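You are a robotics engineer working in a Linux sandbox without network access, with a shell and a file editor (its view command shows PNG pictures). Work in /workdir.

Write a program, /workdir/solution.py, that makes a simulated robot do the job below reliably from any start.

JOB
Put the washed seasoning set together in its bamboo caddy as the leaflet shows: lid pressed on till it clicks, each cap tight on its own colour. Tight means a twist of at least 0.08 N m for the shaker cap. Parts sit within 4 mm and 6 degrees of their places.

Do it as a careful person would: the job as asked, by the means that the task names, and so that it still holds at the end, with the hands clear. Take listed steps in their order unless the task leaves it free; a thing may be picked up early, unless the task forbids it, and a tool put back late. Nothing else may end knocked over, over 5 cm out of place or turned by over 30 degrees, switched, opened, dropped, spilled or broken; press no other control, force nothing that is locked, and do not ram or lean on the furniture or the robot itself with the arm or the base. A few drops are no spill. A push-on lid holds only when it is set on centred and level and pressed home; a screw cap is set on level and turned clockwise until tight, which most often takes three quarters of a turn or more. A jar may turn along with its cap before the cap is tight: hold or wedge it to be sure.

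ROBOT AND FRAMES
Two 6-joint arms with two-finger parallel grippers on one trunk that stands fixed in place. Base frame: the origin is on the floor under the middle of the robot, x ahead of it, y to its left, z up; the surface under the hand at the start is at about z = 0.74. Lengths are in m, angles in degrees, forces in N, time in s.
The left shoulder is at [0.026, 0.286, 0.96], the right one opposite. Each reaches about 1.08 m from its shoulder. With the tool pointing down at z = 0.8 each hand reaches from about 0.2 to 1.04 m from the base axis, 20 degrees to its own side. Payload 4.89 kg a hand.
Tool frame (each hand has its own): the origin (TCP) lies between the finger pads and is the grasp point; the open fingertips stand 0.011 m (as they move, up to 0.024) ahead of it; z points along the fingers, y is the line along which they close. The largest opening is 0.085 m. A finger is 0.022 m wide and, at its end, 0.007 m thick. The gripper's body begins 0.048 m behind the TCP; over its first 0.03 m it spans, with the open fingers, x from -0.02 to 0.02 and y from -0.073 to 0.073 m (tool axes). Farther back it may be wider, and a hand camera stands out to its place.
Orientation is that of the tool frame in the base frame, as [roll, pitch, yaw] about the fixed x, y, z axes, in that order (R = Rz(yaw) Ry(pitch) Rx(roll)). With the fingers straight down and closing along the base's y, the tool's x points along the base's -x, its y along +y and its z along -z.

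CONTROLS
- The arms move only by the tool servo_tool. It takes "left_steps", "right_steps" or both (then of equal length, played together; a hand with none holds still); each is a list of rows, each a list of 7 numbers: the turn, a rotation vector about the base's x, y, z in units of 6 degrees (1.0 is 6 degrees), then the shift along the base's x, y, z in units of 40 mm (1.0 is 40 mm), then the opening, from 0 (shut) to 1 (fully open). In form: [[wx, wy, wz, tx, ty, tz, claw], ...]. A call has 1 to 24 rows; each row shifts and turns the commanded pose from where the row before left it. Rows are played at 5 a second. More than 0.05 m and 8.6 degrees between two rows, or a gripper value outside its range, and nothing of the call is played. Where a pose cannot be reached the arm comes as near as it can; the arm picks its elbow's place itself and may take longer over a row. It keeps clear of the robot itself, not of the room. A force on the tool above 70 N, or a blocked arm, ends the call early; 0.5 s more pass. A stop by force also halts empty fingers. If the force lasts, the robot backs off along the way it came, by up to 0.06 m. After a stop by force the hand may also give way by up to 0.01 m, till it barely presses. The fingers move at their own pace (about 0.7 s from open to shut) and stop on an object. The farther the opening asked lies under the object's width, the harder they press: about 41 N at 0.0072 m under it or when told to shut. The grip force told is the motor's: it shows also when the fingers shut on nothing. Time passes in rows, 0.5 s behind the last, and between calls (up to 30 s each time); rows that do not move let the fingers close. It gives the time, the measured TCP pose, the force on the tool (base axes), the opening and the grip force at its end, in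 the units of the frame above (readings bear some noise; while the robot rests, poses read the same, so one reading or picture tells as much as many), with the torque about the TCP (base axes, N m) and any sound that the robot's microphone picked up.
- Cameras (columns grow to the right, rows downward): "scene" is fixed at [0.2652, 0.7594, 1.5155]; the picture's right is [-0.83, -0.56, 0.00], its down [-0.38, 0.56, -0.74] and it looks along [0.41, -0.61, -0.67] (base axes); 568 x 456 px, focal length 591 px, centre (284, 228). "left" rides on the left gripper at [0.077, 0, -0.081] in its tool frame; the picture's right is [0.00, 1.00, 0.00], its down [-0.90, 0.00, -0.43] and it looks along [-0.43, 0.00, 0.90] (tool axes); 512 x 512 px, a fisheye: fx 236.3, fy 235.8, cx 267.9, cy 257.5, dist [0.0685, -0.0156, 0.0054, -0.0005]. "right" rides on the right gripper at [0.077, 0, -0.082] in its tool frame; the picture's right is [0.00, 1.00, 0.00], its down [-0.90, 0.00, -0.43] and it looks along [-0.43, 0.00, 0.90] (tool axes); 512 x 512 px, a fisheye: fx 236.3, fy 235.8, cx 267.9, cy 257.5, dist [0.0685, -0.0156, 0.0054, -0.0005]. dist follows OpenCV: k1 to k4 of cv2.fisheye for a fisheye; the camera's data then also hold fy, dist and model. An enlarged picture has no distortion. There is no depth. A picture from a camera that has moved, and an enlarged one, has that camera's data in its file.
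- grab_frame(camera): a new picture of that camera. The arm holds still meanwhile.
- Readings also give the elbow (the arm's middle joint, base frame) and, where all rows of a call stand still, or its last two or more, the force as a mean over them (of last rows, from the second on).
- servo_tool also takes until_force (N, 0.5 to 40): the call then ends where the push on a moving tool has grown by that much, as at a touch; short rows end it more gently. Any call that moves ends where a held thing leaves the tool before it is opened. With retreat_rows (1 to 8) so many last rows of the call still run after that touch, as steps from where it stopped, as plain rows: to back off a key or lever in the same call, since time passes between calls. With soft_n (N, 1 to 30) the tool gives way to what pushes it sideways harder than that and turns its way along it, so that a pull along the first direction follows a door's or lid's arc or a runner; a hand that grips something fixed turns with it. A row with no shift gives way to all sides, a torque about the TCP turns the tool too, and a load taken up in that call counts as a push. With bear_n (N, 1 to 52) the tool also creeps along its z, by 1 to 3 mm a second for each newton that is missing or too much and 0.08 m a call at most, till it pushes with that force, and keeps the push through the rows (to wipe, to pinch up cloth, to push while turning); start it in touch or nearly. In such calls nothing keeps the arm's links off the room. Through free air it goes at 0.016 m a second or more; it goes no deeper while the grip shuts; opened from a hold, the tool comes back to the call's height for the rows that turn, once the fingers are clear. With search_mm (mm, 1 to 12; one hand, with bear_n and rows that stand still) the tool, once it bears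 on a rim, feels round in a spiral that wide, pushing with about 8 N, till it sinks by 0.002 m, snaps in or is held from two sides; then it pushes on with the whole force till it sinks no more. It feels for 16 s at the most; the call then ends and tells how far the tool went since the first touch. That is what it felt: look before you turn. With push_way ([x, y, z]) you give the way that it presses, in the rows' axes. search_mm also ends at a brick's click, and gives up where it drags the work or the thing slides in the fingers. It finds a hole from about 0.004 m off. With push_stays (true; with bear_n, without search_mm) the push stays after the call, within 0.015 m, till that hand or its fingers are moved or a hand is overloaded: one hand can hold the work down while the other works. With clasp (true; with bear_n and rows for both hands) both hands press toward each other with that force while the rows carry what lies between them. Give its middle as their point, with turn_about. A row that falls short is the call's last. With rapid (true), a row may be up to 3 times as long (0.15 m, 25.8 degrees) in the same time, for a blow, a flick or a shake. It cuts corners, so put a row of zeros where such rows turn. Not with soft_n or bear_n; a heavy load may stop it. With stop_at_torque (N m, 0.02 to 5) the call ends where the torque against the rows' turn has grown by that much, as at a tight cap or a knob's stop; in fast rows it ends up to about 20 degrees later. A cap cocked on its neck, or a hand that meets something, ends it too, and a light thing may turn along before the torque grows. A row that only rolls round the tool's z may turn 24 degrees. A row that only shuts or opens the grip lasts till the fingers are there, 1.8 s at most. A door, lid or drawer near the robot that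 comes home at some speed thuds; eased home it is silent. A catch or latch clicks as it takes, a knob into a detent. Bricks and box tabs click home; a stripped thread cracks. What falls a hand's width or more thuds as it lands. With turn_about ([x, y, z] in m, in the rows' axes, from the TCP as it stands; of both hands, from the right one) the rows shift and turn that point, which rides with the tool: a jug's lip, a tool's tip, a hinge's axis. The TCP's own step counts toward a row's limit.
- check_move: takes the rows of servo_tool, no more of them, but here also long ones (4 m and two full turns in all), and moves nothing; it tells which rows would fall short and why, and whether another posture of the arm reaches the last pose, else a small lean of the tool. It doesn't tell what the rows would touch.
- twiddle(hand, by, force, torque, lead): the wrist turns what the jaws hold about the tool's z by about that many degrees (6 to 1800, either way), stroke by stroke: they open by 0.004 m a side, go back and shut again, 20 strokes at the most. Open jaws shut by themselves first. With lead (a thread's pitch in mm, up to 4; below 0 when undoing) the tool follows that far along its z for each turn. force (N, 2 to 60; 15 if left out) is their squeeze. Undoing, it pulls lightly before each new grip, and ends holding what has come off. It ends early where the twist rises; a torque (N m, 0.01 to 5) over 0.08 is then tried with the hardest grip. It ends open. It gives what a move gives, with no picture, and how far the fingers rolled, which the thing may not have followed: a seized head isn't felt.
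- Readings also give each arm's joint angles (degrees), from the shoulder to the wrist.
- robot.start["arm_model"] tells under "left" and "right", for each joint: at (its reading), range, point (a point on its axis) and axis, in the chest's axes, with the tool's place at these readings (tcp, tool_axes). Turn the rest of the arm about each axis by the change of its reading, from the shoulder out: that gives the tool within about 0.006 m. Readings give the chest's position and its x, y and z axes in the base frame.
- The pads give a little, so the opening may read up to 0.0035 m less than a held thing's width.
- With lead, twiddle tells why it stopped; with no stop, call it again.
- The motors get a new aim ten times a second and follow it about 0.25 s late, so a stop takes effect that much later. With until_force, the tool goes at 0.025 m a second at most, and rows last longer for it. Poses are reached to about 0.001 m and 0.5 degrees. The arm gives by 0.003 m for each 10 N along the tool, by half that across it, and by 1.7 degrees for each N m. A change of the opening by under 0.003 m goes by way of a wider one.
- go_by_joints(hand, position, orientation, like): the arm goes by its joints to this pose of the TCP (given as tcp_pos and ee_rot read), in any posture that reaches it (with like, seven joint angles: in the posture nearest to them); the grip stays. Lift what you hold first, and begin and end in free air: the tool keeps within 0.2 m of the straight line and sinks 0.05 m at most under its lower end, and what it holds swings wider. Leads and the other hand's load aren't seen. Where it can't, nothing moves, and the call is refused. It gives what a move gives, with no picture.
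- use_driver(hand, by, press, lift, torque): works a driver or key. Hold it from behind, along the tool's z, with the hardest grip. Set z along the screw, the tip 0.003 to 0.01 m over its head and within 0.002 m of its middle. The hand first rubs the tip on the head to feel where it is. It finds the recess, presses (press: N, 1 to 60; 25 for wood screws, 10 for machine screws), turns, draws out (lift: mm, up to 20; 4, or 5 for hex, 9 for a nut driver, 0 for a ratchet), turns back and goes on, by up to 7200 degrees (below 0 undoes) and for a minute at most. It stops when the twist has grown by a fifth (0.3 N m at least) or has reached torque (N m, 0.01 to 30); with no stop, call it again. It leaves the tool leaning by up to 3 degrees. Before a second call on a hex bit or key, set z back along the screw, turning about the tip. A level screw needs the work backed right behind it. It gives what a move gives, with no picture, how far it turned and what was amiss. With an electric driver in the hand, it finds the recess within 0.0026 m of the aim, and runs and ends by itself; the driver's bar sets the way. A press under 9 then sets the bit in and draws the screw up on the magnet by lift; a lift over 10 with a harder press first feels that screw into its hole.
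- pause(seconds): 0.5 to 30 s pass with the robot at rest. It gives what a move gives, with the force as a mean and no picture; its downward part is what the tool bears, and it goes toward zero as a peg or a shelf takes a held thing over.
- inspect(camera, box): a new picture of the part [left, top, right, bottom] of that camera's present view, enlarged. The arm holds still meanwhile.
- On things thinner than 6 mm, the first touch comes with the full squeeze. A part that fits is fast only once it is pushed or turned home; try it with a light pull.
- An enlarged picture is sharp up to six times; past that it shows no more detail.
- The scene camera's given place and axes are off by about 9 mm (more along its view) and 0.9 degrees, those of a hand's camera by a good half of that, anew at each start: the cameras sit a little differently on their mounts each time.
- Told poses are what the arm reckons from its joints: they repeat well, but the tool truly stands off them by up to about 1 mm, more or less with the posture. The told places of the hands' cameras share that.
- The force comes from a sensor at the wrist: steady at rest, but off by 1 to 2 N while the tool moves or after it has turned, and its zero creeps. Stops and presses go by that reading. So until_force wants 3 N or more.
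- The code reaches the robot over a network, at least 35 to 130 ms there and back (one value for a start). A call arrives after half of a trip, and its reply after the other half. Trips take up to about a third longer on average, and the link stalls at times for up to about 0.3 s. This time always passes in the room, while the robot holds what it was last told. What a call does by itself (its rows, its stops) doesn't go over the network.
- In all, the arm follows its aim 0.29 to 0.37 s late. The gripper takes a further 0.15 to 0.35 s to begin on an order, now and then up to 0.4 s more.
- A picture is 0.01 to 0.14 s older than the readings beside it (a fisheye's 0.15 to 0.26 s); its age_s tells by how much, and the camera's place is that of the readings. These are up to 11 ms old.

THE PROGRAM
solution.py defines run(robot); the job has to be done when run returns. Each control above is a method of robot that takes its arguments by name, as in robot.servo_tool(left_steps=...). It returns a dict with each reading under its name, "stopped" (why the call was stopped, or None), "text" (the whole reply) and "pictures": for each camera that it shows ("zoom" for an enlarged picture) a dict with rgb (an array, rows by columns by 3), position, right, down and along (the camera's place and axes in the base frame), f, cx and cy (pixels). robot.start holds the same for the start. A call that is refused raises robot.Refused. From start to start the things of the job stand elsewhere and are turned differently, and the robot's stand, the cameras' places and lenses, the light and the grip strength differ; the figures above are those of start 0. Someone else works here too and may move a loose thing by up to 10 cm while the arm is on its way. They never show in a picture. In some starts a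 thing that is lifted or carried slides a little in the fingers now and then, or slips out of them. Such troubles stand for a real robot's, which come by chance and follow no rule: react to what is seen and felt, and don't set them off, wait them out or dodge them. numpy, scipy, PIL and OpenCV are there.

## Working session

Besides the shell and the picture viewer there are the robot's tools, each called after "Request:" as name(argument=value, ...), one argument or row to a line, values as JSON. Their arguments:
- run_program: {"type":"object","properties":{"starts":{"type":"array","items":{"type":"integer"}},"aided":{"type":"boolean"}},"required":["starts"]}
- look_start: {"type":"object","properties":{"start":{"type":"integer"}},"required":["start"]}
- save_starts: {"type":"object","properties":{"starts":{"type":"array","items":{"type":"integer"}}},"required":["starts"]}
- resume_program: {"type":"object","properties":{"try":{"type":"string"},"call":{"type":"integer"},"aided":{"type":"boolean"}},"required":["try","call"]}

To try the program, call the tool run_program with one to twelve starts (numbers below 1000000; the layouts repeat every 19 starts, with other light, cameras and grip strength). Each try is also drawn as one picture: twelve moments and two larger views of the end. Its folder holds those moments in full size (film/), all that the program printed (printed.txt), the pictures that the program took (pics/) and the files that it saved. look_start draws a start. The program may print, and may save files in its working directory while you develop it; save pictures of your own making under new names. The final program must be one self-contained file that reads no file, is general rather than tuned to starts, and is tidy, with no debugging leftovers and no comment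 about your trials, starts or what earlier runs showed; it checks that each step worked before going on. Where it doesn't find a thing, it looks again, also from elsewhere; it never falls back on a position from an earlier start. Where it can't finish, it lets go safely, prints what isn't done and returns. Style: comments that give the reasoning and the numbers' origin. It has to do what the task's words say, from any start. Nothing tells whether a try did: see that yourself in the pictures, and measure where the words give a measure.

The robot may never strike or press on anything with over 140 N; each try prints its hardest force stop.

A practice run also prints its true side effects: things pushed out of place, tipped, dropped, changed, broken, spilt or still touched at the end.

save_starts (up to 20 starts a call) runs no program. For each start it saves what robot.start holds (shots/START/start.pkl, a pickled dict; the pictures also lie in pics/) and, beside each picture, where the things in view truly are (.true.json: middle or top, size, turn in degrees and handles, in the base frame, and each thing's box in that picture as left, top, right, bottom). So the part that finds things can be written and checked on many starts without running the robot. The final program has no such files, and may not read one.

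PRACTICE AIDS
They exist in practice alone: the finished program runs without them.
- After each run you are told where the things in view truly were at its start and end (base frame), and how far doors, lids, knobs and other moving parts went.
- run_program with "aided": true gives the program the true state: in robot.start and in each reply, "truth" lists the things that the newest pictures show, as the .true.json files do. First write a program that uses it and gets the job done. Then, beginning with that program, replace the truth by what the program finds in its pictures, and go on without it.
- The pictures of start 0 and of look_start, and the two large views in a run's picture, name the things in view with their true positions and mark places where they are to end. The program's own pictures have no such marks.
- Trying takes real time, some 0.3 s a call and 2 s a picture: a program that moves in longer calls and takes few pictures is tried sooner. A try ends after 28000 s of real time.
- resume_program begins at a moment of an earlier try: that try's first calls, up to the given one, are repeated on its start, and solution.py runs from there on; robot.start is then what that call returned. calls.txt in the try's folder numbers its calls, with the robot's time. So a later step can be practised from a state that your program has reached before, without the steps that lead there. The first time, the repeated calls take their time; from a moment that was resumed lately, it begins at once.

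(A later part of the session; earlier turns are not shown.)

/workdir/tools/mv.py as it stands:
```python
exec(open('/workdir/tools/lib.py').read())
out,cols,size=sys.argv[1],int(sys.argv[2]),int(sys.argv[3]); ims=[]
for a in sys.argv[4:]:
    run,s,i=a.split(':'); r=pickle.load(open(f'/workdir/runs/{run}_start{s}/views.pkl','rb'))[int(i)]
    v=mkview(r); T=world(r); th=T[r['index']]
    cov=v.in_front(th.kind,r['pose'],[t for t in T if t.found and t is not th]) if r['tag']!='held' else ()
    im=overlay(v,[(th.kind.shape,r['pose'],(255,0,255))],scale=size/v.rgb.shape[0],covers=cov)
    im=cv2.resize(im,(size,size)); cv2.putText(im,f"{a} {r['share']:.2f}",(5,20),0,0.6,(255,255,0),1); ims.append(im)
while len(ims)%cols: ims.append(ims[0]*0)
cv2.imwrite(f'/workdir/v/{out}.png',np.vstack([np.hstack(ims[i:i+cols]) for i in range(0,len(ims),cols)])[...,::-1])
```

Request:
run_program(
  starts=[89,94,95,96,97,98,99,100,101,102,103,104],
)

```text
start 89: the program ran to its end; ended at 883 s after 478 calls; force stops 0; side effects: none; picture: runs/027_start89/film.png
truly, at the start (base frame, m): clear tub middle [0.787, 0.264, 0.776], turned 90.0 degrees; dipper well middle [0.62, -0.031, 0.763], turned -172.0 degrees; corner cup middle [0.858, -0.14, 0.765], turned -120.0 degrees; corner cup middle [0.801, -0.443, 0.765], turned -78.0 degrees; corner cup middle [0.628, 0.056, 0.765], turned -73.0 degrees; corner cup middle [0.737, -0.228, 0.765], turned 135.0 degrees; little dipper middle [0.59, -0.153, 0.77], turned 170.0 degrees; seal frame middle [0.603, 0.278, 0.745], turned 76.0 degrees; chilli shaker middle [0.618, -0.345, 0.78], turned -73.0 degrees; cumin shaker middle [0.636, -0.095, 0.78], turned -104.0 degrees; peppercorn shaker middle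 [0.712, -0.385, 0.78], turned -88.0 degrees; tub lid middle [0.925, 0.47, 0.756], turned 94.0 degrees; shaker cap middle [0.722, -0.127, 0.748], turned 132.0 degrees; shaker cap middle [0.899, -0.33, 0.748], turned -103.0 degrees; shaker cap middle [0.637, -0.452, 0.748], turned -119.0 degrees; bamboo caddy middle [0.79, 0.047, 0.752], turned -90.0 degrees
truly, at the end (base frame, m): clear tub middle [0.793, 0.085, 0.784], turned 90.0 degrees; dipper well middle [0.793, 0.086, 0.775], turned 180.0 degrees; corner cup middle [0.826, 0.052, 0.777], turned -90.0 degrees; corner cup middle [0.76, 0.119, 0.777], turned 90.0 degrees; corner cup middle [0.826, 0.118, 0.777], turned 0.0 degrees; corner cup middle [0.76, 0.052, 0.777], turned 179.0 degrees; little dipper middle [0.792, 0.086, 0.788], turned -91.0 degrees; seal frame middle [0.793, 0.085, 0.819], turned 90.0 degrees; chilli shaker middle [0.855, -0.038, 0.788], turned -91.0 degrees; cumin shaker middle [0.791, -0.037, 0.788], turned -91.0 degrees; peppercorn shaker middle [0.727, -0.037, 0.788], turned -91.0 degrees; tub lid middle [0.793, 0.085, 0.834], turned 90.0 degrees; shaker cap middle [0.855, -0.038, 0.825], turned -49.0 degrees; shaker cap middle [0.791, -0.037, 0.825], turned 92.0 degrees; shaker cap middle [0.727, -0.037, 0.825], turned 91.0 degrees

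start 94: the program ran to its end; ended at 925 s after 525 calls; force stops 0; side effects: none; picture: runs/027_start94/film.png
truly, at the start (base frame, m): clear tub middle [0.921, 0.341, 0.776], turned 178.0 degrees; dipper well middle [0.655, 0.464, 0.763], turned -100.0 degrees; corner cup middle [0.922, -0.129, 0.765], turned 108.0 degrees; corner cup middle [0.762, -0.304, 0.765], turned 12.0 degrees; corner cup middle [1.034, -0.307, 0.765], turned -161.0 degrees; corner cup middle [0.875, -0.264, 0.765], turned -25.0 degrees; little dipper middle [0.594, 0.101, 0.77], turned 28.0 degrees; seal frame middle [0.717, 0.337, 0.745], turned -87.0 degrees; chilli shaker middle [0.714, -0.078, 0.78], turned 140.0 degrees; cumin shaker middle [0.729, -0.189, 0.78], turned -178.0 degrees; peppercorn shaker middle [0.627, -0.208, 0.78], turned -129.0 degrees; tub lid middle [0.787, 0.585, 0.756], turned -163.0 degrees; shaker cap middle [0.662, 0.017, 0.748], turned -24.0 degrees; shaker cap middle [0.795, -0.165, 0.748], turned 169.0 degrees; shaker cap middle [0.66, 0.117, 0.748], turned -94.0 degrees; bamboo caddy middle [0.84, 0.097, 0.752], turned -90.0 degrees
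truly, at the end (base frame, m): clear tub middle [0.841, 0.134, 0.784], turned 180.0 degrees; dipper well middle [0.841, 0.134, 0.775], turned -91.0 degrees; corner cup middle [0.808, 0.1, 0.777], turned 180.0 degrees; corner cup middle [0.874, 0.1, 0.777], turned -91.0 degrees; corner cup middle [0.874, 0.167, 0.777], turned 0.0 degrees; corner cup middle [0.808, 0.167, 0.777], turned 90.0 degrees; seal frame middle [0.842, 0.134, 0.819], turned -91.0 degrees; chilli shaker middle [0.904, 0.012, 0.788], turned 89.0 degrees; cumin shaker middle [0.84, 0.012, 0.788], turned 179.0 degrees; peppercorn shaker middle [0.776, 0.013, 0.788], turned -91.0 degrees; tub lid middle [0.841, 0.134, 0.834], turned 180.0 degrees; shaker cap middle [0.904, 0.012, 0.825], turned 156.0 degrees; shaker cap middle [0.84, 0.012, 0.825], turned 4.0 degrees; shaker cap middle [0.776, 0.013, 0.825], turned 71.0 degrees

start 95: the program ran to its end; ended at 1276 s after 671 calls; force stops 0; side effects: sb cumin cap on the floor; picture: runs/027_start95/film.png
truly, at the start (base frame, m): clear tub middle [0.802, 0.28, 0.776], turned 180.0 degrees; dipper well middle [0.622, -0.039, 0.763], turned 126.0 degrees; corner cup middle [0.564, -0.121, 0.765], turned 146.0 degrees; corner cup middle [0.642, -0.469, 0.765], turned -57.0 degrees; corner cup middle [0.73, -0.144, 0.765], turned 11.0 degrees; corner cup middle [0.951, -0.285, 0.765], turned -19.0 degrees; little dipper middle [0.611, 0.061, 0.77], turned 145.0 degrees; seal frame middle [0.627, 0.257, 0.745], turned -92.0 degrees; chilli shaker middle [0.632, -0.359, 0.78], turned 163.0 degrees; cumin shaker middle [0.761, -0.319, 0.78], turned 66.0 degrees; peppercorn shaker middle [0.684, -0.23, 0.78], turned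 -66.0 degrees; tub lid middle [0.719, 0.482, 0.756], turned -5.0 degrees; shaker cap middle [0.586, -0.21, 0.748], turned 61.0 degrees; shaker cap middle [0.603, 0.119, 0.748], turned 46.0 degrees; shaker cap middle [0.825, -0.202, 0.748], turned 31.0 degrees; bamboo caddy middle [0.79, 0.047, 0.752], turned -90.0 degrees
truly, at the end (base frame, m): clear tub middle [0.79, 0.084, 0.784], turned 179.0 degrees; dipper well middle [0.79, 0.083, 0.775], turned 179.0 degrees; corner cup middle [0.756, 0.05, 0.777], turned 179.0 degrees; corner cup middle [0.823, 0.049, 0.777], turned -90.0 degrees; corner cup middle [0.824, 0.116, 0.777], turned -1.0 degrees; corner cup middle [0.758, 0.118, 0.777], turned 90.0 degrees; little dipper middle [0.791, 0.084, 0.788], turned -91.0 degrees; seal frame middle [0.791, 0.084, 0.819], turned 179.0 degrees; chilli shaker middle [0.854, -0.038, 0.788], turned 179.0 degrees; cumin shaker middle [0.79, -0.038, 0.788], turned 90.0 degrees; peppercorn shaker middle [0.726, -0.037, 0.788], turned -90.0 degrees; tub lid middle [0.791, 0.084, 0.835], turned -1.0 degrees; shaker cap middle [0.586, -0.21, 0.748], turned 61.0 degrees; shaker cap middle [0.726, -0.037, 0.825], turned -134.0 degrees
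Trouble: stopped in row 14 (left hand): the held thing left the tool; the commanded pose is now the measured one.
Trouble: the corner cup is not where it was.
Trouble: stopped in row 14 (left hand): the held thing left the tool; the commanded pose is now the measured one.
Trouble: stopped in row 16 (right hand): the held thing left the tool; the commanded pose is now the measured one.
Trouble: the fingers missed the yellow cap.
Trouble: the fingers missed the yellow cap.
Trouble: the fingers missed the yellow cap.
Trouble: the fingers missed the yellow cap.
Trouble: the fingers missed the yellow cap.
Trouble: the fingers missed the yellow cap.
Trouble: the fingers missed the yellow cap.
Trouble: the fingers missed the yellow cap.
Trouble: the fingers missed the yellow cap.
Trouble: the fingers missed the yellow cap.
Trouble: the fingers missed the yellow cap.
Trouble: the fingers missed the yellow cap.
Stopped: 15 tries have not finished one step. Not done: yellow cap, red cap.

start 96: the program ran to its end; ended at 900 s after 501 calls; force stops 0; side effects: none; picture: runs/027_start96/film.png
truly, at the start (base frame, m): clear tub middle [0.921, 0.353, 0.776], turned -94.0 degrees; dipper well middle [0.584, 0.167, 0.763], turned -106.0 degrees; corner cup middle [0.925, -0.094, 0.765], turned -70.0 degrees; corner cup middle [1.048, -0.206, 0.765], turned 155.0 degrees; corner cup middle [0.659, -0.27, 0.765], turned 137.0 degrees; corner cup middle [0.801, -0.179, 0.765], turned -109.0 degrees; little dipper middle [0.731, -0.069, 0.77], turned -88.0 degrees; seal frame middle [0.723, 0.334, 0.745], turned 83.0 degrees; chilli shaker middle [0.719, -0.411, 0.78], turned -102.0 degrees; cumin shaker middle [0.866, -0.304, 0.78], turned 119.0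 degrees; peppercorn shaker middle [0.871, -0.397, 0.78], turned 109.0 degrees; tub lid middle [0.721, 0.521, 0.756], turned -77.0 degrees; shaker cap middle [0.636, -0.064, 0.748], turned 18.0 degrees; shaker cap middle [0.881, -0.221, 0.748], turned 5.0 degrees; shaker cap middle [0.67, 0.134, 0.748], turned -172.0 degrees; bamboo caddy middle [0.84, 0.097, 0.752], turned -90.0 degrees
truly, at the end (base frame, m): clear tub middle [0.842, 0.135, 0.784], turned -90.0 degrees; corner cup middle [0.808, 0.102, 0.777], turned 180.0 degrees; corner cup middle [0.808, 0.167, 0.777], turned 90.0 degrees; corner cup middle [0.875, 0.102, 0.777], turned -91.0 degrees; corner cup middle [0.875, 0.168, 0.777], turned -1.0 degrees; seal frame middle [0.842, 0.134, 0.819], turned 90.0 degrees; chilli shaker middle [0.904, 0.012, 0.788], turned 0.0 degrees; cumin shaker middle [0.84, 0.012, 0.788], turned 180.0 degrees; peppercorn shaker middle [0.776, 0.012, 0.788], turned 179.0 degrees; tub lid middle [0.842, 0.135, 0.834], turned -90.0 degrees; shaker cap middle [0.904, 0.012, 0.825], turned -148.0 degrees; shaker cap middle [0.84, 0.012, 0.825], turned -160.0 degrees; shaker cap middle [0.776, 0.012, 0.825], turned -8.0 degrees

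start 97: the program ran to its end; ended at 811 s after 464 calls; force stops 0; side effects: none; picture: runs/027_start97/film.png
truly, at the start (base frame, m): clear tub middle [0.875, 0.246, 0.776], turned -95.0 degrees; dipper well middle [0.791, -0.168, 0.763], turned -68.0 degrees; corner cup middle [0.872, -0.187, 0.765], turned -108.0 degrees; corner cup middle [0.834, -0.296, 0.765], turned 114.0 degrees; corner cup middle [0.674, -0.356, 0.765], turned 12.0 degrees; corner cup middle [0.607, -0.103, 0.765], turned -40.0 degrees; little dipper middle [0.584, -0.271, 0.77], turned 178.0 degrees; seal frame middle [0.653, 0.109, 0.745], turned 91.0 degrees; chilli shaker middle [0.677, -0.486, 0.78], turned -5.0 degrees; cumin shaker middle [0.954, -0.428, 0.78], turned 86.0 degrees; peppercorn shaker middle [0.783, -0.377, 0.78], turned -177.0 degrees; tub lid middle [0.859, 0.448, 0.756], turned 35.0 degrees; shaker cap middle [0.689, -0.207, 0.748], turned 4.0 degrees; shaker cap middle [0.612, -0.012, 0.748], turned -124.0 degrees; shaker cap middle [0.958, -0.258, 0.748], turned -111.0 degrees; bamboo caddy middle [0.84, -0.003, 0.752], turned -90.0 degrees
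truly, at the end (base frame, m): clear tub middle [0.842, 0.035, 0.784], turned -91.0 degrees; corner cup middle [0.875, 0.001, 0.777], turned -91.0 degrees; corner cup middle [0.808, 0.002, 0.777], turned 179.0 degrees; corner cup middle [0.809, 0.069, 0.777], turned 89.0 degrees; corner cup middle [0.877, 0.067, 0.777], turned -1.0 degrees; little dipper middle [0.843, 0.035, 0.788], turned -91.0 degrees; seal frame middle [0.842, 0.035, 0.819], turned 89.0 degrees; chilli shaker middle [0.903, -0.088, 0.788], turned -2.0 degrees; cumin shaker middle [0.839, -0.086, 0.788], turned 89.0 degrees; peppercorn shaker middle [0.775, -0.085, 0.788], turned 179.0 degrees; tub lid middle [0.842, 0.035, 0.834], turned -1.0 degrees; shaker cap middle [0.903, -0.088, 0.825], turned -177.0 degrees; shaker cap middle [0.839, -0.086, 0.825], turned 40.0 degrees; shaker cap middle [0.775, -0.085, 0.825], turned 83.0 degrees

start 98: the program ran to its end; ended at 872 s after 513 calls; force stops 0; side effects: none; picture: runs/027_start98/film.png
truly, at the start (base frame, m): clear tub middle [0.952, 0.296, 0.776], turned 86.0 degrees; dipper well middle [0.826, 0.238, 0.763], turned 103.0 degrees; corner cup middle [0.983, -0.22, 0.765], turned 99.0 degrees; corner cup middle [0.849, -0.237, 0.765], turned -110.0 degrees; corner cup middle [0.887, -0.474, 0.765], turned -62.0 degrees; corner cup middle [0.735, -0.176, 0.765], turned 106.0 degrees; little dipper middle [0.834, -0.127, 0.77], turned 174.0 degrees; seal frame middle [0.704, 0.268, 0.745], turned 99.0 degrees; chilli shaker middle [0.688, -0.052, 0.78], turned 24.0 degrees; cumin shaker middle [0.724, -0.345, 0.78], turned -163.0 degrees; peppercorn shaker middle [0.805, -0.364, 0.78], turned -31.0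 degrees; tub lid middle [0.798, 0.477, 0.756], turned -97.0 degrees; shaker cap middle [0.881, -0.133, 0.748], turned -7.0 degrees; shaker cap middle [0.63, -0.146, 0.748], turned 166.0 degrees; shaker cap middle [0.602, -0.031, 0.748], turned 103.0 degrees; bamboo caddy middle [0.84, 0.047, 0.752], turned -90.0 degrees
truly, at the end (base frame, m): clear tub middle [0.841, 0.087, 0.784], turned 89.0 degrees; corner cup middle [0.808, 0.12, 0.777], turned 89.0 degrees; corner cup middle [0.875, 0.12, 0.777], turned 0.0 degrees; corner cup middle [0.874, 0.052, 0.777], turned -90.0 degrees; corner cup middle [0.808, 0.053, 0.777], turned 179.0 degrees; little dipper middle [0.841, 0.086, 0.788], turned -91.0 degrees; seal frame middle [0.841, 0.087, 0.819], turned 89.0 degrees; chilli shaker middle [0.903, -0.037, 0.788], turned -1.0 degrees; cumin shaker middle [0.839, -0.036, 0.788], turned 179.0 degrees; peppercorn shaker middle [0.776, -0.036, 0.788], turned -1.0 degrees; tub lid middle [0.841, 0.087, 0.834], turned -91.0 degrees; shaker cap middle [0.903, -0.037, 0.825], turned 172.0 degrees; shaker cap middle [0.839, -0.036, 0.825], turned -15.0 degrees; shaker cap middle [0.776, -0.036, 0.825], turned -78.0 degrees

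start 99: the program ran to its end; ended at 841 s after 484 calls; force stops 0; side effects: none; picture: runs/027_start99/film.png
truly, at the start (base frame, m): clear tub middle [0.863, 0.169, 0.776], turned -101.0 degrees; dipper well middle [0.859, -0.208, 0.763], turned 91.0 degrees; corner cup middle [0.856, -0.538, 0.765], turned 156.0 degrees; corner cup middle [0.652, -0.356, 0.765], turned 87.0 degrees; corner cup middle [0.778, -0.407, 0.765], turned 6.0 degrees; corner cup middle [0.948, -0.355, 0.765], turned 115.0 degrees; little dipper middle [0.86, -0.278, 0.77], turned 10.0 degrees; seal frame middle [0.648, 0.229, 0.745], turned -135.0 degrees; chilli shaker middle [0.637, -0.566, 0.78], turned -98.0 degrees; cumin shaker middle [0.651, -0.44, 0.78], turned 157.0 degrees; peppercorn shaker middle [0.725, -0.255, 0.78], turned -135.0 degrees; tub lid middle [0.738, 0.432, 0.756], turned 77.0 degrees; shaker cap middle [0.647, -0.264, 0.748], turned -8.0 degrees; shaker cap middle [0.58, -0.459, 0.748], turned -136.0 degrees; shaker cap middle [0.93, -0.261, 0.748], turned -21.0 degrees; bamboo caddy middle [0.79, -0.053, 0.752], turned -90.0 degrees
truly, at the end (base frame, m): clear tub middle [0.789, -0.015, 0.784], turned -90.0 degrees; dipper well middle [0.788, -0.015, 0.775], turned 90.0 degrees; corner cup middle [0.822, -0.049, 0.777], turned -90.0 degrees; corner cup middle [0.756, -0.049, 0.777], turned 180.0 degrees; corner cup middle [0.822, 0.018, 0.777], turned 0.0 degrees; corner cup middle [0.755, 0.018, 0.777], turned 90.0 degrees; little dipper middle [0.788, -0.015, 0.788], turned -90.0 degrees; seal frame middle [0.789, -0.015, 0.819], turned 180.0 degrees; chilli shaker middle [0.855, -0.138, 0.788], turned -90.0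 degrees; cumin shaker middle [0.79, -0.137, 0.788], turned 180.0 degrees; peppercorn shaker middle [0.726, -0.138, 0.788], turned -90.0 degrees; tub lid middle [0.789, -0.015, 0.834], turned 90.0 degrees; shaker cap middle [0.855, -0.138, 0.825], turned -174.0 degrees; shaker cap middle [0.79, -0.137, 0.825], turned 74.0 degrees; shaker cap middle [0.726, -0.138, 0.825], turned 178.0 degrees
Trouble: the lid is not where it was.

start 100: the program ran to its end; ended at 847 s after 465 calls; force stops 0; side effects: none; picture: runs/027_start100/film.png
truly, at the start (base frame, m): clear tub middle [0.845, 0.407, 0.776], turned -177.0 degrees; dipper well middle [0.638, 0.142, 0.763], turned -79.0 degrees; corner cup middle [0.724, -0.144, 0.765], turned -83.0 degrees; corner cup middle [0.918, -0.184, 0.765], turned 37.0 degrees; corner cup middle [0.785, -0.041, 0.765], turned -16.0 degrees; corner cup middle [0.814, -0.179, 0.765], turned 171.0 degrees; little dipper middle [0.669, -0.013, 0.77], turned -126.0 degrees; seal frame middle [0.638, 0.384, 0.745], turned -15.0 degrees; chilli shaker middle [0.614, -0.311, 0.78], turned -159.0 degrees; cumin shaker middle [0.909, -0.317, 0.78], turned -170.0 degrees; peppercorn shaker middle [0.923, -0.066, 0.78], turned 149.0 degrees; tub lid middle [0.746, 0.632, 0.756], turned 102.0 degrees; shaker cap middle [0.726, -0.232, 0.748], turned 68.0 degrees; shaker cap middle [0.806, -0.393, 0.748], turned 17.0 degrees; shaker cap middle [0.578, -0.103, 0.748], turned -84.0 degrees; bamboo caddy middle [0.79, 0.147, 0.752], turned -90.0 degrees
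truly, at the end (base frame, m): clear tub middle [0.791, 0.185, 0.784], turned 180.0 degrees; corner cup middle [0.823, 0.152, 0.777], turned -90.0 degrees; corner cup middle [0.757, 0.152, 0.777], turned 179.0 degrees; corner cup middle [0.758, 0.218, 0.777], turned 90.0 degrees; seal frame middle [0.791, 0.185, 0.819], turned 0.0 degrees; chilli shaker middle [0.853, 0.062, 0.788], turned -91.0 degrees; cumin shaker middle [0.79, 0.062, 0.788], turned 180.0 degrees; peppercorn shaker middle [0.725, 0.062, 0.788], turned 89.0 degrees; tub lid middle [0.791, 0.185, 0.834], turned 90.0 degrees; shaker cap middle [0.853, 0.062, 0.825], turned -99.0 degrees; shaker cap middle [0.79, 0.062, 0.825], turned -133.0 degrees; bamboo caddy middle [0.79, 0.148, 0.752], turned -91.0 degrees

start 101: the program ran to its end; ended at 930 s after 499 calls; force stops 0; side effects: none; picture: runs/027_start101/film.png
truly, at the start (base frame, m): clear tub middle [0.872, 0.402, 0.776], turned -86.0 degrees; dipper well middle [0.66, 0.546, 0.763], turned -168.0 degrees; corner cup middle [0.815, -0.039, 0.765], turned -119.0 degrees; corner cup middle [0.92, -0.053, 0.765], turned -101.0 degrees; corner cup middle [0.693, -0.141, 0.765], turned -41.0 degrees; corner cup middle [0.963, -0.192, 0.765], turned 40.0 degrees; little dipper middle [0.613, 0.264, 0.77], turned 177.0 degrees; seal frame middle [0.654, 0.38, 0.745], turned -101.0 degrees; chilli shaker middle [0.799, -0.203, 0.78], turned -100.0 degrees; cumin shaker middle [0.754, -0.299, 0.78], turned -22.0 degrees; peppercorn shaker middle [0.685, -0.253, 0.78], turned -106.0 degrees; tub lid middle [0.823, 0.614, 0.756], turned -31.0 degrees; shaker cap middle [0.641, -0.038, 0.748], turned -153.0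 degrees; shaker cap middle [0.574, -0.041, 0.748], turned -125.0 degrees; shaker cap middle [0.579, 0.158, 0.748], turned -157.0 degrees; bamboo caddy middle [0.79, 0.147, 0.752], turned -90.0 degrees
truly, at the end (base frame, m): clear tub middle [0.79, 0.183, 0.784], turned -90.0 degrees; dipper well middle [0.79, 0.183, 0.775], turned 179.0 degrees; corner cup middle [0.823, 0.15, 0.777], turned -90.0 degrees; corner cup middle [0.757, 0.15, 0.777], turned 180.0 degrees; corner cup middle [0.823, 0.216, 0.777], turned 0.0 degrees; corner cup middle [0.757, 0.217, 0.777], turned 90.0 degrees; little dipper middle [0.791, 0.183, 0.788], turned -90.0 degrees; seal frame middle [0.79, 0.183, 0.819], turned -90.0 degrees; chilli shaker middle [0.855, 0.062, 0.788], turned -90.0 degrees; cumin shaker middle [0.791, 0.062, 0.788], turned 0.0 degrees; peppercorn shaker middle [0.727, 0.062, 0.788], turned -90.0 degrees; tub lid middle [0.79, 0.183, 0.834], turned -90.0 degrees; shaker cap middle [0.855, 0.062, 0.825], turned 42.0 degrees; shaker cap middle [0.791, 0.062, 0.825], turned 70.0 degrees; shaker cap middle [0.727, 0.062, 0.825], turned 8.0 degrees; bamboo caddy middle [0.791, 0.148, 0.752], turned -90.0 degrees
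Trouble: stopped in row 14 (left hand): the held thing left the tool; the commanded pose is now the measured one.
Trouble: stopped in row 15 (left hand): the held thing left the tool; the commanded pose is now the measured one.

start 102: the program ran to its end; ended at 873 s after 478 calls; force stops 0; side effects: none; picture: runs/027_start102/film.png
truly, at the start (base frame, m): clear tub middle [0.86, 0.205, 0.776], turned -94.0 degrees; dipper well middle [0.636, -0.098, 0.763], turned -100.0 degrees; corner cup middle [0.917, -0.235, 0.765], turned 76.0 degrees; corner cup middle [0.581, -0.485, 0.765], turned -68.0 degrees; corner cup middle [0.741, -0.236, 0.765], turned 91.0 degrees; corner cup middle [0.709, -0.351, 0.765], turned 107.0 degrees; little dipper middle [0.79, -0.319, 0.77], turned 82.0 degrees; seal frame middle [0.649, 0.161, 0.745], turned -91.0 degrees; chilli shaker middle [0.781, -0.484, 0.78], turned 171.0 degrees; cumin shaker middle [0.8, -0.385, 0.78], turned 164.0 degrees; peppercorn shaker middle [0.897, -0.382, 0.78], turned 133.0 degrees; tub lid middle [0.774, 0.438, 0.756], turned -133.0 degrees; shaker cap middle [0.601, -0.308, 0.748], turned -33.0 degrees; shaker cap middle [0.65, -0.025, 0.748], turned -32.0 degrees; shaker cap middle [0.568, -0.124, 0.748], turned 136.0 degrees; bamboo caddy middle [0.79, -0.053, 0.752], turned -90.0 degrees
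truly, at the end (base frame, m): clear tub middle [0.789, -0.015, 0.784], turned -91.0 degrees; dipper well middle [0.79, -0.015, 0.775], turned -90.0 degrees; corner cup middle [0.755, -0.048, 0.777], turned 179.0 degrees; corner cup middle [0.822, -0.049, 0.777], turned -91.0 degrees; corner cup middle [0.756, 0.019, 0.777], turned 89.0 degrees; corner cup middle [0.823, 0.017, 0.777], turned -1.0 degrees; little dipper middle [0.789, -0.015, 0.788], turned -90.0 degrees; seal frame middle [0.788, -0.015, 0.819], turned -91.0 degrees; chilli shaker middle [0.854, -0.138, 0.788], turned -180.0 degrees; cumin shaker middle [0.79, -0.138, 0.788], turned 179.0 degrees; peppercorn shaker middle [0.726, -0.138, 0.788], turned 180.0 degrees; tub lid middle [0.789, -0.015, 0.834], turned 179.0 degrees; shaker cap middle [0.854, -0.138, 0.825], turned 162.0 degrees; shaker cap middle [0.79, -0.138, 0.825], turned 133.0 degrees; shaker cap middle [0.726, -0.138, 0.825], turned -45.0 degrees

start 103: the program ran to its end; ended at 1006 s after 557 calls; force stops 0; side effects: none; picture: runs/027_start103/film.png
truly, at the start (base frame, m): clear tub middle [0.976, 0.323, 0.776], turned 137.0 degrees; dipper well middle [0.73, 0.067, 0.763], turned 51.0 degrees; corner cup middle [1.009, -0.256, 0.765], turned 39.0 degrees; corner cup middle [0.651, -0.148, 0.765], turned 91.0 degrees; corner cup middle [0.834, -0.129, 0.765], turned 101.0 degrees; corner cup middle [0.758, -0.293, 0.765], turned -65.0 degrees; little dipper middle [0.748, 0.01, 0.77], turned 140.0 degrees; seal frame middle [0.731, 0.314, 0.745], turned -102.0 degrees; chilli shaker middle [1.024, -0.426, 0.78], turned -43.0 degrees; cumin shaker middle [0.865, -0.331, 0.78], turned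 -94.0 degrees; peppercorn shaker middle [0.736, -0.39, 0.78], turned -21.0 degrees; tub lid middle [0.924, 0.584, 0.756], turned 75.0 degrees; shaker cap middle [0.931, -0.156, 0.748], turned -22.0 degrees; shaker cap middle [0.744, -0.133, 0.748], turned -2.0 degrees; shaker cap middle [0.671, -0.301, 0.748], turned -156.0 degrees
truly, at the end (base frame, m): clear tub middle [0.892, 0.084, 0.784], turned 89.0 degrees; dipper well middle [0.892, 0.084, 0.775], turned 89.0 degrees; corner cup middle [0.858, 0.051, 0.777], turned 179.0 degrees; corner cup middle [0.924, 0.051, 0.777], turned -91.0 degrees; corner cup middle [0.926, 0.116, 0.777], turned -2.0 degrees; corner cup middle [0.859, 0.118, 0.777], turned 89.0 degrees; little dipper middle [0.893, 0.084, 0.788], turned -91.0 degrees; seal frame middle [0.891, 0.085, 0.819], turned -91.0 degrees; chilli shaker middle [0.953, -0.04, 0.788], turned -2.0 degrees; cumin shaker middle [0.888, -0.038, 0.788], turned -92.0 degrees; peppercorn shaker middle [0.825, -0.036, 0.788], turned -2.0 degrees; tub lid middle [0.892, 0.084, 0.834], turned -1.0 degrees; shaker cap middle [0.953, -0.04, 0.825], turned 157.0 degrees; shaker cap middle [0.888, -0.038, 0.825], turned 176.0 degrees; shaker cap middle [0.825, -0.036, 0.825], turned 37.0 degrees

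start 104: the program ran to its end; ended at 1035 s after 577 calls; force stops 0; side effects: none; picture: runs/027_start104/film.png
truly, at the start (base frame, m): clear tub middle [0.841, 0.277, 0.776], turned -69.0 degrees; dipper well middle [0.572, 0.036, 0.763], turned 152.0 degrees; corner cup middle [0.667, -0.328, 0.765], turned -125.0 degrees; corner cup middle [0.838, -0.134, 0.765], turned 51.0 degrees; corner cup middle [0.682, -0.171, 0.765], turned 11.0 degrees; corner cup middle [0.601, -0.05, 0.765], turned 178.0 degrees; little dipper middle [0.932, 0.04, 0.77], turned 89.0 degrees; seal frame middle [0.633, 0.267, 0.745], turned -89.0 degrees; chilli shaker middle [0.845, -0.286, 0.78], turned 41.0 degrees; cumin shaker middle [0.953, -0.314, 0.78], turned 27.0 degrees; peppercorn shaker middle [0.732, -0.495, 0.78], turned 45.0 degrees; tub lid middle [0.677, 0.475, 0.756], turned 106.0 degrees; shaker cap middle [0.932, -0.187, 0.748], turned -161.0 degrees; shaker cap middle [0.563, -0.154, 0.748], turned 100.0 degrees; shaker cap middle [0.581, -0.226, 0.748], turned 67.0 degrees; bamboo caddy middle [0.79, 0.047, 0.752], turned -90.0 degrees
truly, at the end (base frame, m): clear tub middle [0.792, 0.085, 0.784], turned -90.0 degrees; corner cup middle [0.825, 0.051, 0.777], turned -90.0 degrees; corner cup middle [0.759, 0.118, 0.777], turned 89.0 degrees; corner cup middle [0.826, 0.117, 0.777], turned 0.0 degrees; corner cup middle [0.758, 0.051, 0.777], turned 179.0 degrees; seal frame middle [0.792, 0.084, 0.819], turned -90.0 degrees; chilli shaker middle [0.854, -0.038, 0.788], turned 89.0 degrees; cumin shaker middle [0.79, -0.037, 0.788], turned 89.0 degrees; peppercorn shaker middle [0.727, -0.037, 0.788], turned 90.0 degrees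; tub lid middle [0.792, 0.085, 0.834], turned 90.0 degrees; shaker cap middle [0.854, -0.038, 0.825], turned 33.0 degrees; shaker cap middle [0.79, -0.037, 0.825], turned -66.0 degrees; shaker cap middle [0.727, -0.037, 0.825], turned -97.0 degrees
Trouble: stopped in row 13 (left hand): the held thing left the tool; the commanded pose is now the measured one.
Trouble: stopped in row 1 (right hand): the held thing left the tool; the commanded pose is now the measured one.
Trouble: stopped in row 5 (right hand): the held thing left the tool; the commanded pose is now the measured one.
```

```bash
cd /workdir; python3 tools/sum.py 027 | cut -c1-700; awk '/PLAN yellow cap/{f=1} f' runs/027_start95/log.txt | head -42 | cut -c1-200
```

```text
027_start100 turns 543.5 543.9 543.1 | 341:down 1 True | 433:down 1 True
027_start101 turns 543.4 546.6 545.7 | 97:thud | 97:T(row 14 (left hand): the held thing left the tool) | REC tub [0.866 0.379 0.776] 0.0 | v47 held dipper well 0.92 [ 0.1 0.3 3.5 -0. -0.2 -0. ] | 237:thud | 237:T(row 15 (left hand): the held thing left the tool) | REC dipper [0.651 0.25  0.77 ] 0.0 | v85 held green shaker 0.97 [-0.3 0.5 5.3 -0. -0. -0.1] | v93 held red shaker 0.62 [0. 0.1 0.9 0.2 0.4 0.1] | v94 held red shaker 0.92 [-1. 0.2 11.1 0.1 1.4 -0.1]
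027_start102 turns 544.5 544.4 545.3 | 441:down 1 True
027_start103 turns 543.6 544.0 544.2 | 
027_start104 turns 544.9 543.6 542.6 | v45 held tub 0.91 [-0.1 0.6 5.9 -0.6 -0.1 0.1] | 123:T(row 13 (left hand): the held thing left the tool) | REC dipper well [0.639 0.019 0.755] 89.6 | 207:T(row 1 (right hand): the held thing left the tool) | REC corner cup [ 0.837 -0.135  0.765] 0.0 | v71 held corner cup 0.88 [-0.5 0.1 5.3 0.3 -0.9 0.2] | v103 held red shaker 0.95 [-0.3 0.3 3.3 0.1 0. 0.1] | 422:T(row 5 (right hand): the held thing left the tool) | REC green cap [ 0.576 -0.227  0.748] 0.0 | 494:down 1 True
027_start89 turns 543.5 542.9 542.3 | 310:down 1 True | 313:down 2 True | 316:down 3 True
027_start94 turns 543.9 544.0 543.5 | 125:down 1 True | 363:down 1 True | 431:down 1 True
027_start95 turns 543.2 | 101:thud | 101:T(row 14 (left hand): the held thing left the tool) | REC tub [0.802 0.266 0.776] 0.0 | v53 held corner cup 0.93 [-0.2 0.8 5.3 0.1 -0.4 -0.2] | v64 meas corner cup 0.00 [ 0.1 -0.1 -0. 0. 0. 0.2] | v65 meas corner cup 0.00 [0. 0. 0. 0. 0. 0.] | 214:T(the corner cup is not where it was) | REC corner cup [ 0.739 -0.487  0.765] 0.0 | 275:T(row 14 (left hand): the held thing left the tool) | REC seal frame [0.697 0.159 0.786] 39.1 | 442:thud | 442:T(row 16 (right hand): the held thing left the tool) | REC yellow cap [1.035 0.043 0.847] 76.9 | REC yellow cap [1.036 0.071 0.862] 22.7 | REC yellow cap [1.037 0.071 0.863] 21.7 | REC yellow cap [ 1.01  -0.151  
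027_start96 turns 543.8 543.7 545.4 | 346:down 1 True
027_start97 turns 545.0 542.6 543.8 | v47 held corner cup 0.65 [ 0.2 0.7 -0.1 -0.1 -0.1 0.2] | 423:down 1 True
027_start98 turns 544.0 542.9 545.3 | 
027_start99 turns 544.9 543.2 543.7 | v59 meas tub 0.56 [-1.2 -0.4 -0.1 -0. 0. 0.4] | 187:down 1 True | v68 held corner cup 0.91 [-0.6 0.5 5.9 0.1 -1. 0.2] | v76 held seal frame 0.54 [ 0.2 0.4 1. 0.1 0. -0. ] | v77 held seal frame 0.94 [0.1 0.2 7. 1.7 0.3 0. ] | v79 held seal frame 0.80 [ 0.1 0.2 -3.8 -0.5 0. -0. ] | v81 meas lid 0.14 [-1.8 -2.1 -0. 0. -0. 0.7] | v82 meas lid 0.14 [-1.8 -2.1 -0. 0. -0. 0.9] | 254:T(the lid is not where it was) | REC lid [0.779 0.375 0.756] 0.0
[433 772s] PLAN yellow cap right 0 37 True 6
[437 783s]   v105 meas yellow cap 1.00  [ 1.6  0.3  0.3  0.   0.  -1.1]
[440 788s] grip 36.7 22.1 [ 0.   0.2 -0.6]
[442 793s]    ! servo_tool ['heard: thud, thud, thud', 'stopped in row 16 (right hand): the held thing left the tool; the commanded pose is now the measured one']
[442 793s] TROUBLE stopped in row 16 (right hand): the held thing left the tool; the commanded pose is now the measured one
[450 809s]   v106 wide caddy 0.00 F ([0.0, 0.0, 0.0], 0)
[458 812s]   v107 seek yellow cap 0.60  ([0.714, 0.145, 0.765], 160)
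[458 812s]   v108 seek yellow cap 0.60  ([0.714, 0.145, 0.765], 160)
[459 812s]   v109 seek yellow cap 0.54  ([0.705, 0.1, 0.845], 20)
[459 812s]   v110 seek yellow cap 0.54  ([0.705, 0.1, 0.845], 20)
[460 812s]   v111 seek yellow cap 0.55  ([0.72, 0.094, 0.762], 165)
[460 812s]   v112 seek yellow cap 0.55  ([0.72, 0.094, 0.762], 165)
[461 812s]   v113 seek yellow cap 0.42  ([0.693, 0.032, 0.772], 3)
[461 812s]   v114 seek yellow cap 0.42  ([0.693, 0.032, 0.772], 3)
[462 812s]   v115 seek yellow cap 0.60  ([0.702, -0.032, 0.828], -176)
[462 812s]   v116 seek yellow cap 0.60  ([0.702, -0.032, 0.828], -176)
[465 836s]   v117 wide caddy 0.00 F ([0.0, 0.0, 0.0], 0)
[473 840s]   v118 seek yellow cap 0.86  ([0.752, 0.164, 0.821], -96)
[473 840s]   v119 seek yellow cap 0.86  ([0.752, 0.164, 0.821], -96)
[473 840s]     hues 18.314423
[473 840s]     hues 18.676117
[474 840s]   v120 seek yellow cap 0.57  ([1.015, 0.132, 0.853], 27)
[474 840s]   v121 seek yellow cap 0.57  ([1.015, 0.132, 0.853], 27)
[475 840s]   v122 seek yellow cap 0.51  ([0.986, 0.003, 0.788], 8)
[475 840s]   v123 seek yellow cap 0.51  ([0.986, 0.003, 0.788], 8)
[476 840s]   v124 seek yellow cap 0.72  ([1.03, 0.036, 0.845], 14)
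[476 840s]   v125 seek yellow cap 0.72  ([1.03, 0.036, 0.845], 14)
[476 840s]     hues 34.935013
[476 840s] RECOVERED yellow cap [1.035 0.043 0.847] 76.9
[476 840s] PLAN yellow cap left -45 0 False 59
[484 879s]   v126 wide caddy 0.00 F ([0.0, 0.0, 0.0], 0)
[492 883s]   v127 seek yellow cap 0.66  ([1.036, 0.074, 0.854], -16)
[492 883s]   v128 seek yellow cap 0.66  ([1.036, 0.074, 0.854], -16)
[492 883s]     hues 23.759613
[492 883s] RECOVERED yellow cap [1.036 0.071 0.862] 22.7
[492 883s] PLAN yellow cap left 45 0 False 58
[503 925s]   v129 wide caddy 0.00 F ([0.0, 0.0, 0.0], 0)
[511 929s]   v130 seek yellow cap 0.61  ([1.029, 0.146, 0.847], 5)
[511 929s]   v131 seek yellow cap 0.61  ([1.029, 0.146, 0.847], 5)
[512 929s]   v132 seek yellow cap 0.69  ([1.037, 0.074, 0.855], -21)
[512 929s]   v133 seek yellow cap 0.69  ([1.037, 0.074, 0.855], -21)
[512 929s]     hues 27.260025
```

View /workdir/runs/027_start95/film.png

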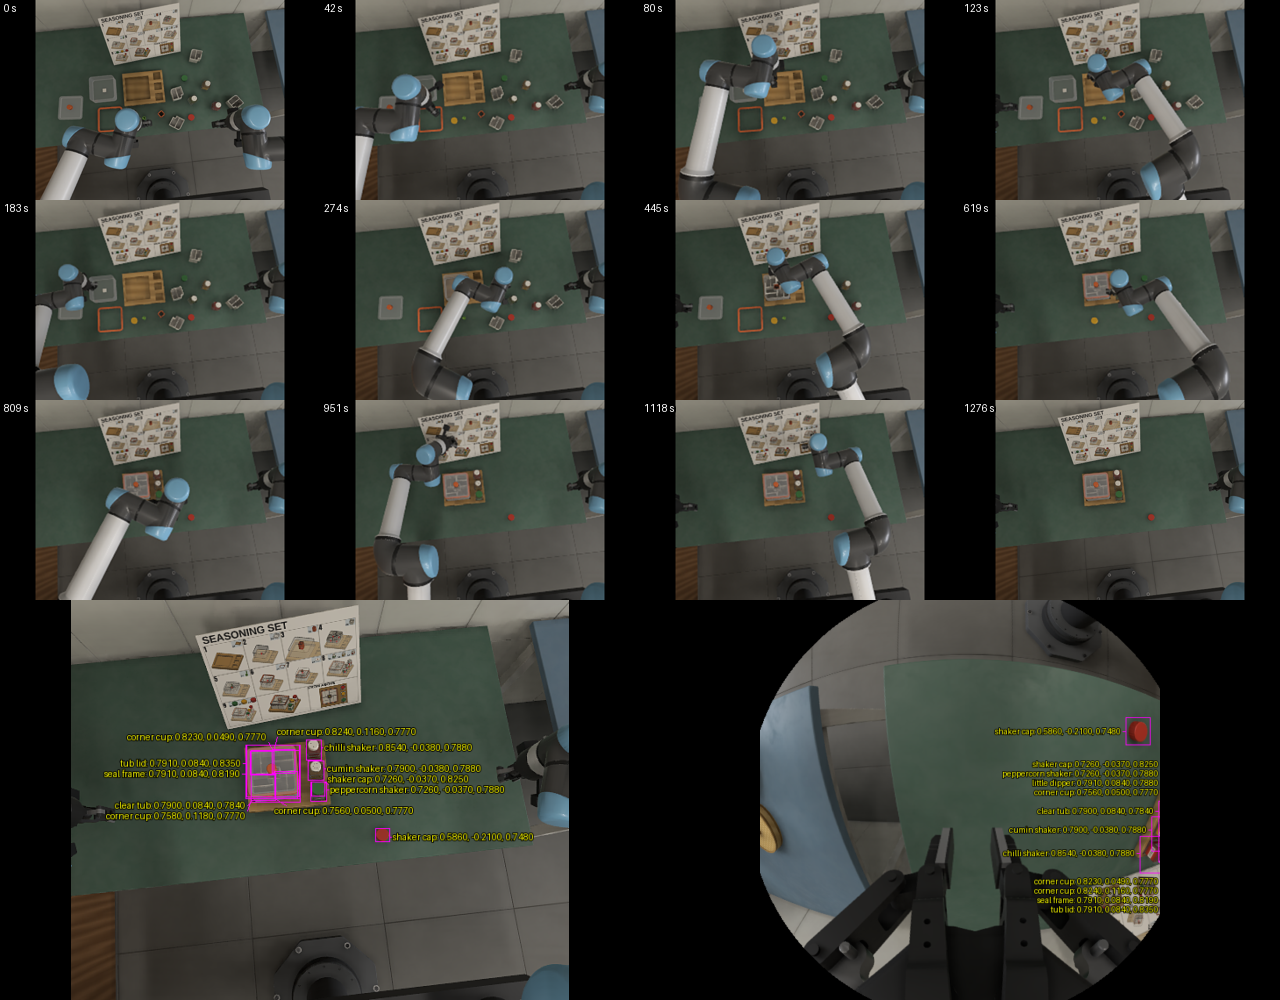

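```bash
cd /workdir; cat exp/dropper.py; grep -H "RECOVERED.* cap" runs/*/log.txt | grep -v 027_start95 | sed 's/runs.//; s/.log.txt//; s/RECOVERED//' | cut -c1-100; grep -E "RECOVERED yellow|meas yellow cap" runs/027_start95/log.txt | sed -n 4,9p;  grep -B4 "RECOVERED yellow cap \[ 1.01" runs/027_start95/log.txt
```

```text
_run0, _fly0 = _run, Scene.fly


class _Dropper:
    def __init__(self, robot):
        self._robot, self.start, self.Refused = robot, robot.start, robot.Refused

    def __getattr__(self, name):
        def call(**kw):
            if name == "servo_tool" and _STATE.get("drop"):
                key = next(k for k in kw if k.endswith("_steps"))
                rows = kw[key]
                row, opening = _STATE["drop"]
                if row > len(rows):
                    _STATE["drop"] = row - len(rows), opening
                else:
                    _STATE["drop"] = None
                    rows = (rows + [[0] * 7] * 3)[:row + 3]
                    kw[key] = rows[:row][-21:] + [r[:6] + [opening / 85] for r in rows[row:]] if row <= 21 else rows[:21] + [r[:6] + [opening / 85] for r in rows[21:24]]
                    r = dict(self._robot.servo_tool(**kw))
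                    r["stopped"], r[key.replace("steps", "opening")] = "DROPPED", 0.0
                    return r
            return getattr(self._robot, name)(**kw)
        return call


def _fly(self, arm, goal):
    load = self.load_of(arm)
    if load and self.parts.index(load) in _STATE["victims"]:
        _STATE["victims"].remove(self.parts.index(load))
        n = 6 + int(apart(arm.aim, goal) / 0.04) + 2
        _STATE["drop"] = int(_STATE["rng"].integers(3, min(n, 12))), min(85, self.carried.grasp.opened + 4)
    try:
        _fly0(self, arm, goal)
    finally:
        _STATE["drop"] = None


def _run(robot):
    rng = _STATE["rng"] = np.random.default_rng(int(robot.start["pictures"]["left"]["rgb"].sum()))
    w = np.array([1.5, 2.5, 1, 1, 1, 1, 3, 1, 1, 2, 2, 2, 1.5, 1.5, 1.5])
    _STATE["victims"] = set(rng.choice(15, 4, replace=False, p=w / w.sum()).tolist())
    note("victims", _STATE["victims"])
    Scene.fly = _fly
    _run0(_Dropper(robot))
016_start913:[560 1053s]  red cap [ 0.639 -0.066  0.748] 0.0
016_start915:[586 1062s]  yellow cap [ 0.624 -0.149  0.748] 0.0
016_start917:[572 1072s]  red cap [0.751 0.009 0.759] 89.8
017_start918:[533 996s]  red cap [ 0.639 -0.044  0.748] 0.0
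017_start920:[582 1074s]  yellow cap [ 0.746 -0.134  0.748] 0.0
017_start922:[466 834s]  yellow cap [ 0.856 -0.123  0.748] 0.0
017_start924:[509 943s]  red cap [ 0.658 -0.073  0.748] 0.0
017_start925:[453 806s]  green cap [ 0.655 -0.392  0.748] 0.0
017_start926:[399 675s]  green cap [0.622 0.031 0.748] 0.0
017_start926:[499 897s]  red cap [ 0.761 -0.043  0.748] 0.0
017_start927:[509 921s]  yellow cap [ 0.729 -0.203  0.748] 0.0
017_start927:[582 1066s]  red cap [ 0.914 -0.058  0.748] 0.0
017_start928:[528 875s]  green cap [0.645 0.12  0.75 ] 4.0
017_start928:[627 1090s]  red cap [ 0.647 -0.197  0.748] 0.0
017_start929:[405 713s]  red cap [ 0.711 -0.344  0.748] 0.0
017_start929:[514 922s]  yellow cap [0.641 0.069 0.748] 0.0
019_start62:[454 813s]  red cap [ 0.762 -0.035  0.748] 0.0
024_start60:[104 188s]  red cap [ 0.866 -0.107  0.748] 0.0
024_start60:[180 379s]  yellow cap [ 0.678 -0.128  0.748] 0.0
026_start86:[363 613s]  green cap [0.645 0.114 0.748] 0.0
027_start104:[432 722s]  green cap [ 0.576 -0.227  0.748] 0.0
[512 929s] RECOVERED yellow cap [1.037 0.071 0.863] 21.7
[549 1010s] RECOVERED yellow cap [ 1.01  -0.151  0.78 ] 92.7
[553 1037s]   v152 meas yellow cap 0.88  [-2.2  1.7  0.3  0.2 -0.   0.6]
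[563 1057s]   v153 meas yellow cap 0.85  [ 0.6 -0.   0.2 -0.1 -0.1  0.1]
[573 1078s]   v154 meas yellow cap 0.88  [-1.2  0.1  0.1  0.1 -0.  -0.1]
[583 1098s]   v155 meas yellow cap 0.85  [ 1.1  0.2 -0.3 -0.2 -0.1 -0.1]
[548 1010s]   v149 seek yellow cap 0.60  ([1.0, 0.001, 0.779], 59)
[549 1010s]   v150 seek yellow cap 0.77  ([1.01, -0.16, 0.781], 59)
[549 1010s]   v151 seek yellow cap 0.77  ([1.01, -0.16, 0.781], 59)
[549 1010s]     hues 38.68094
[549 1010s] RECOVERED yellow cap [ 1.01  -0.151  0.78 ] 92.7
```

```bash
cd /workdir; python3 tools/mv.py a 4 300 027:95:118 027:95:119 027:95:124 027:95:125 027:95:150 027:95:151 027:95:152 027:95:106; grep -E "leaf|^\[4[34]" runs/027_start95/log.txt | head -3; sed -n '441,443p' runs/027_start95/calls.txt | cut -c1-400
```

```text
[34 67s]   v10 leaf leaflet 0.98 F ([0.983, 0.001, 0.738], 7)
[43 73s]     hues 129.95409
[43 73s]   v17 seek green cap 0.93  ([0.825, -0.204, 0.739], 0)
441 789.8 s servo_tool
442 793.4 s servo_tool
443 795.1 s servo_tool
```

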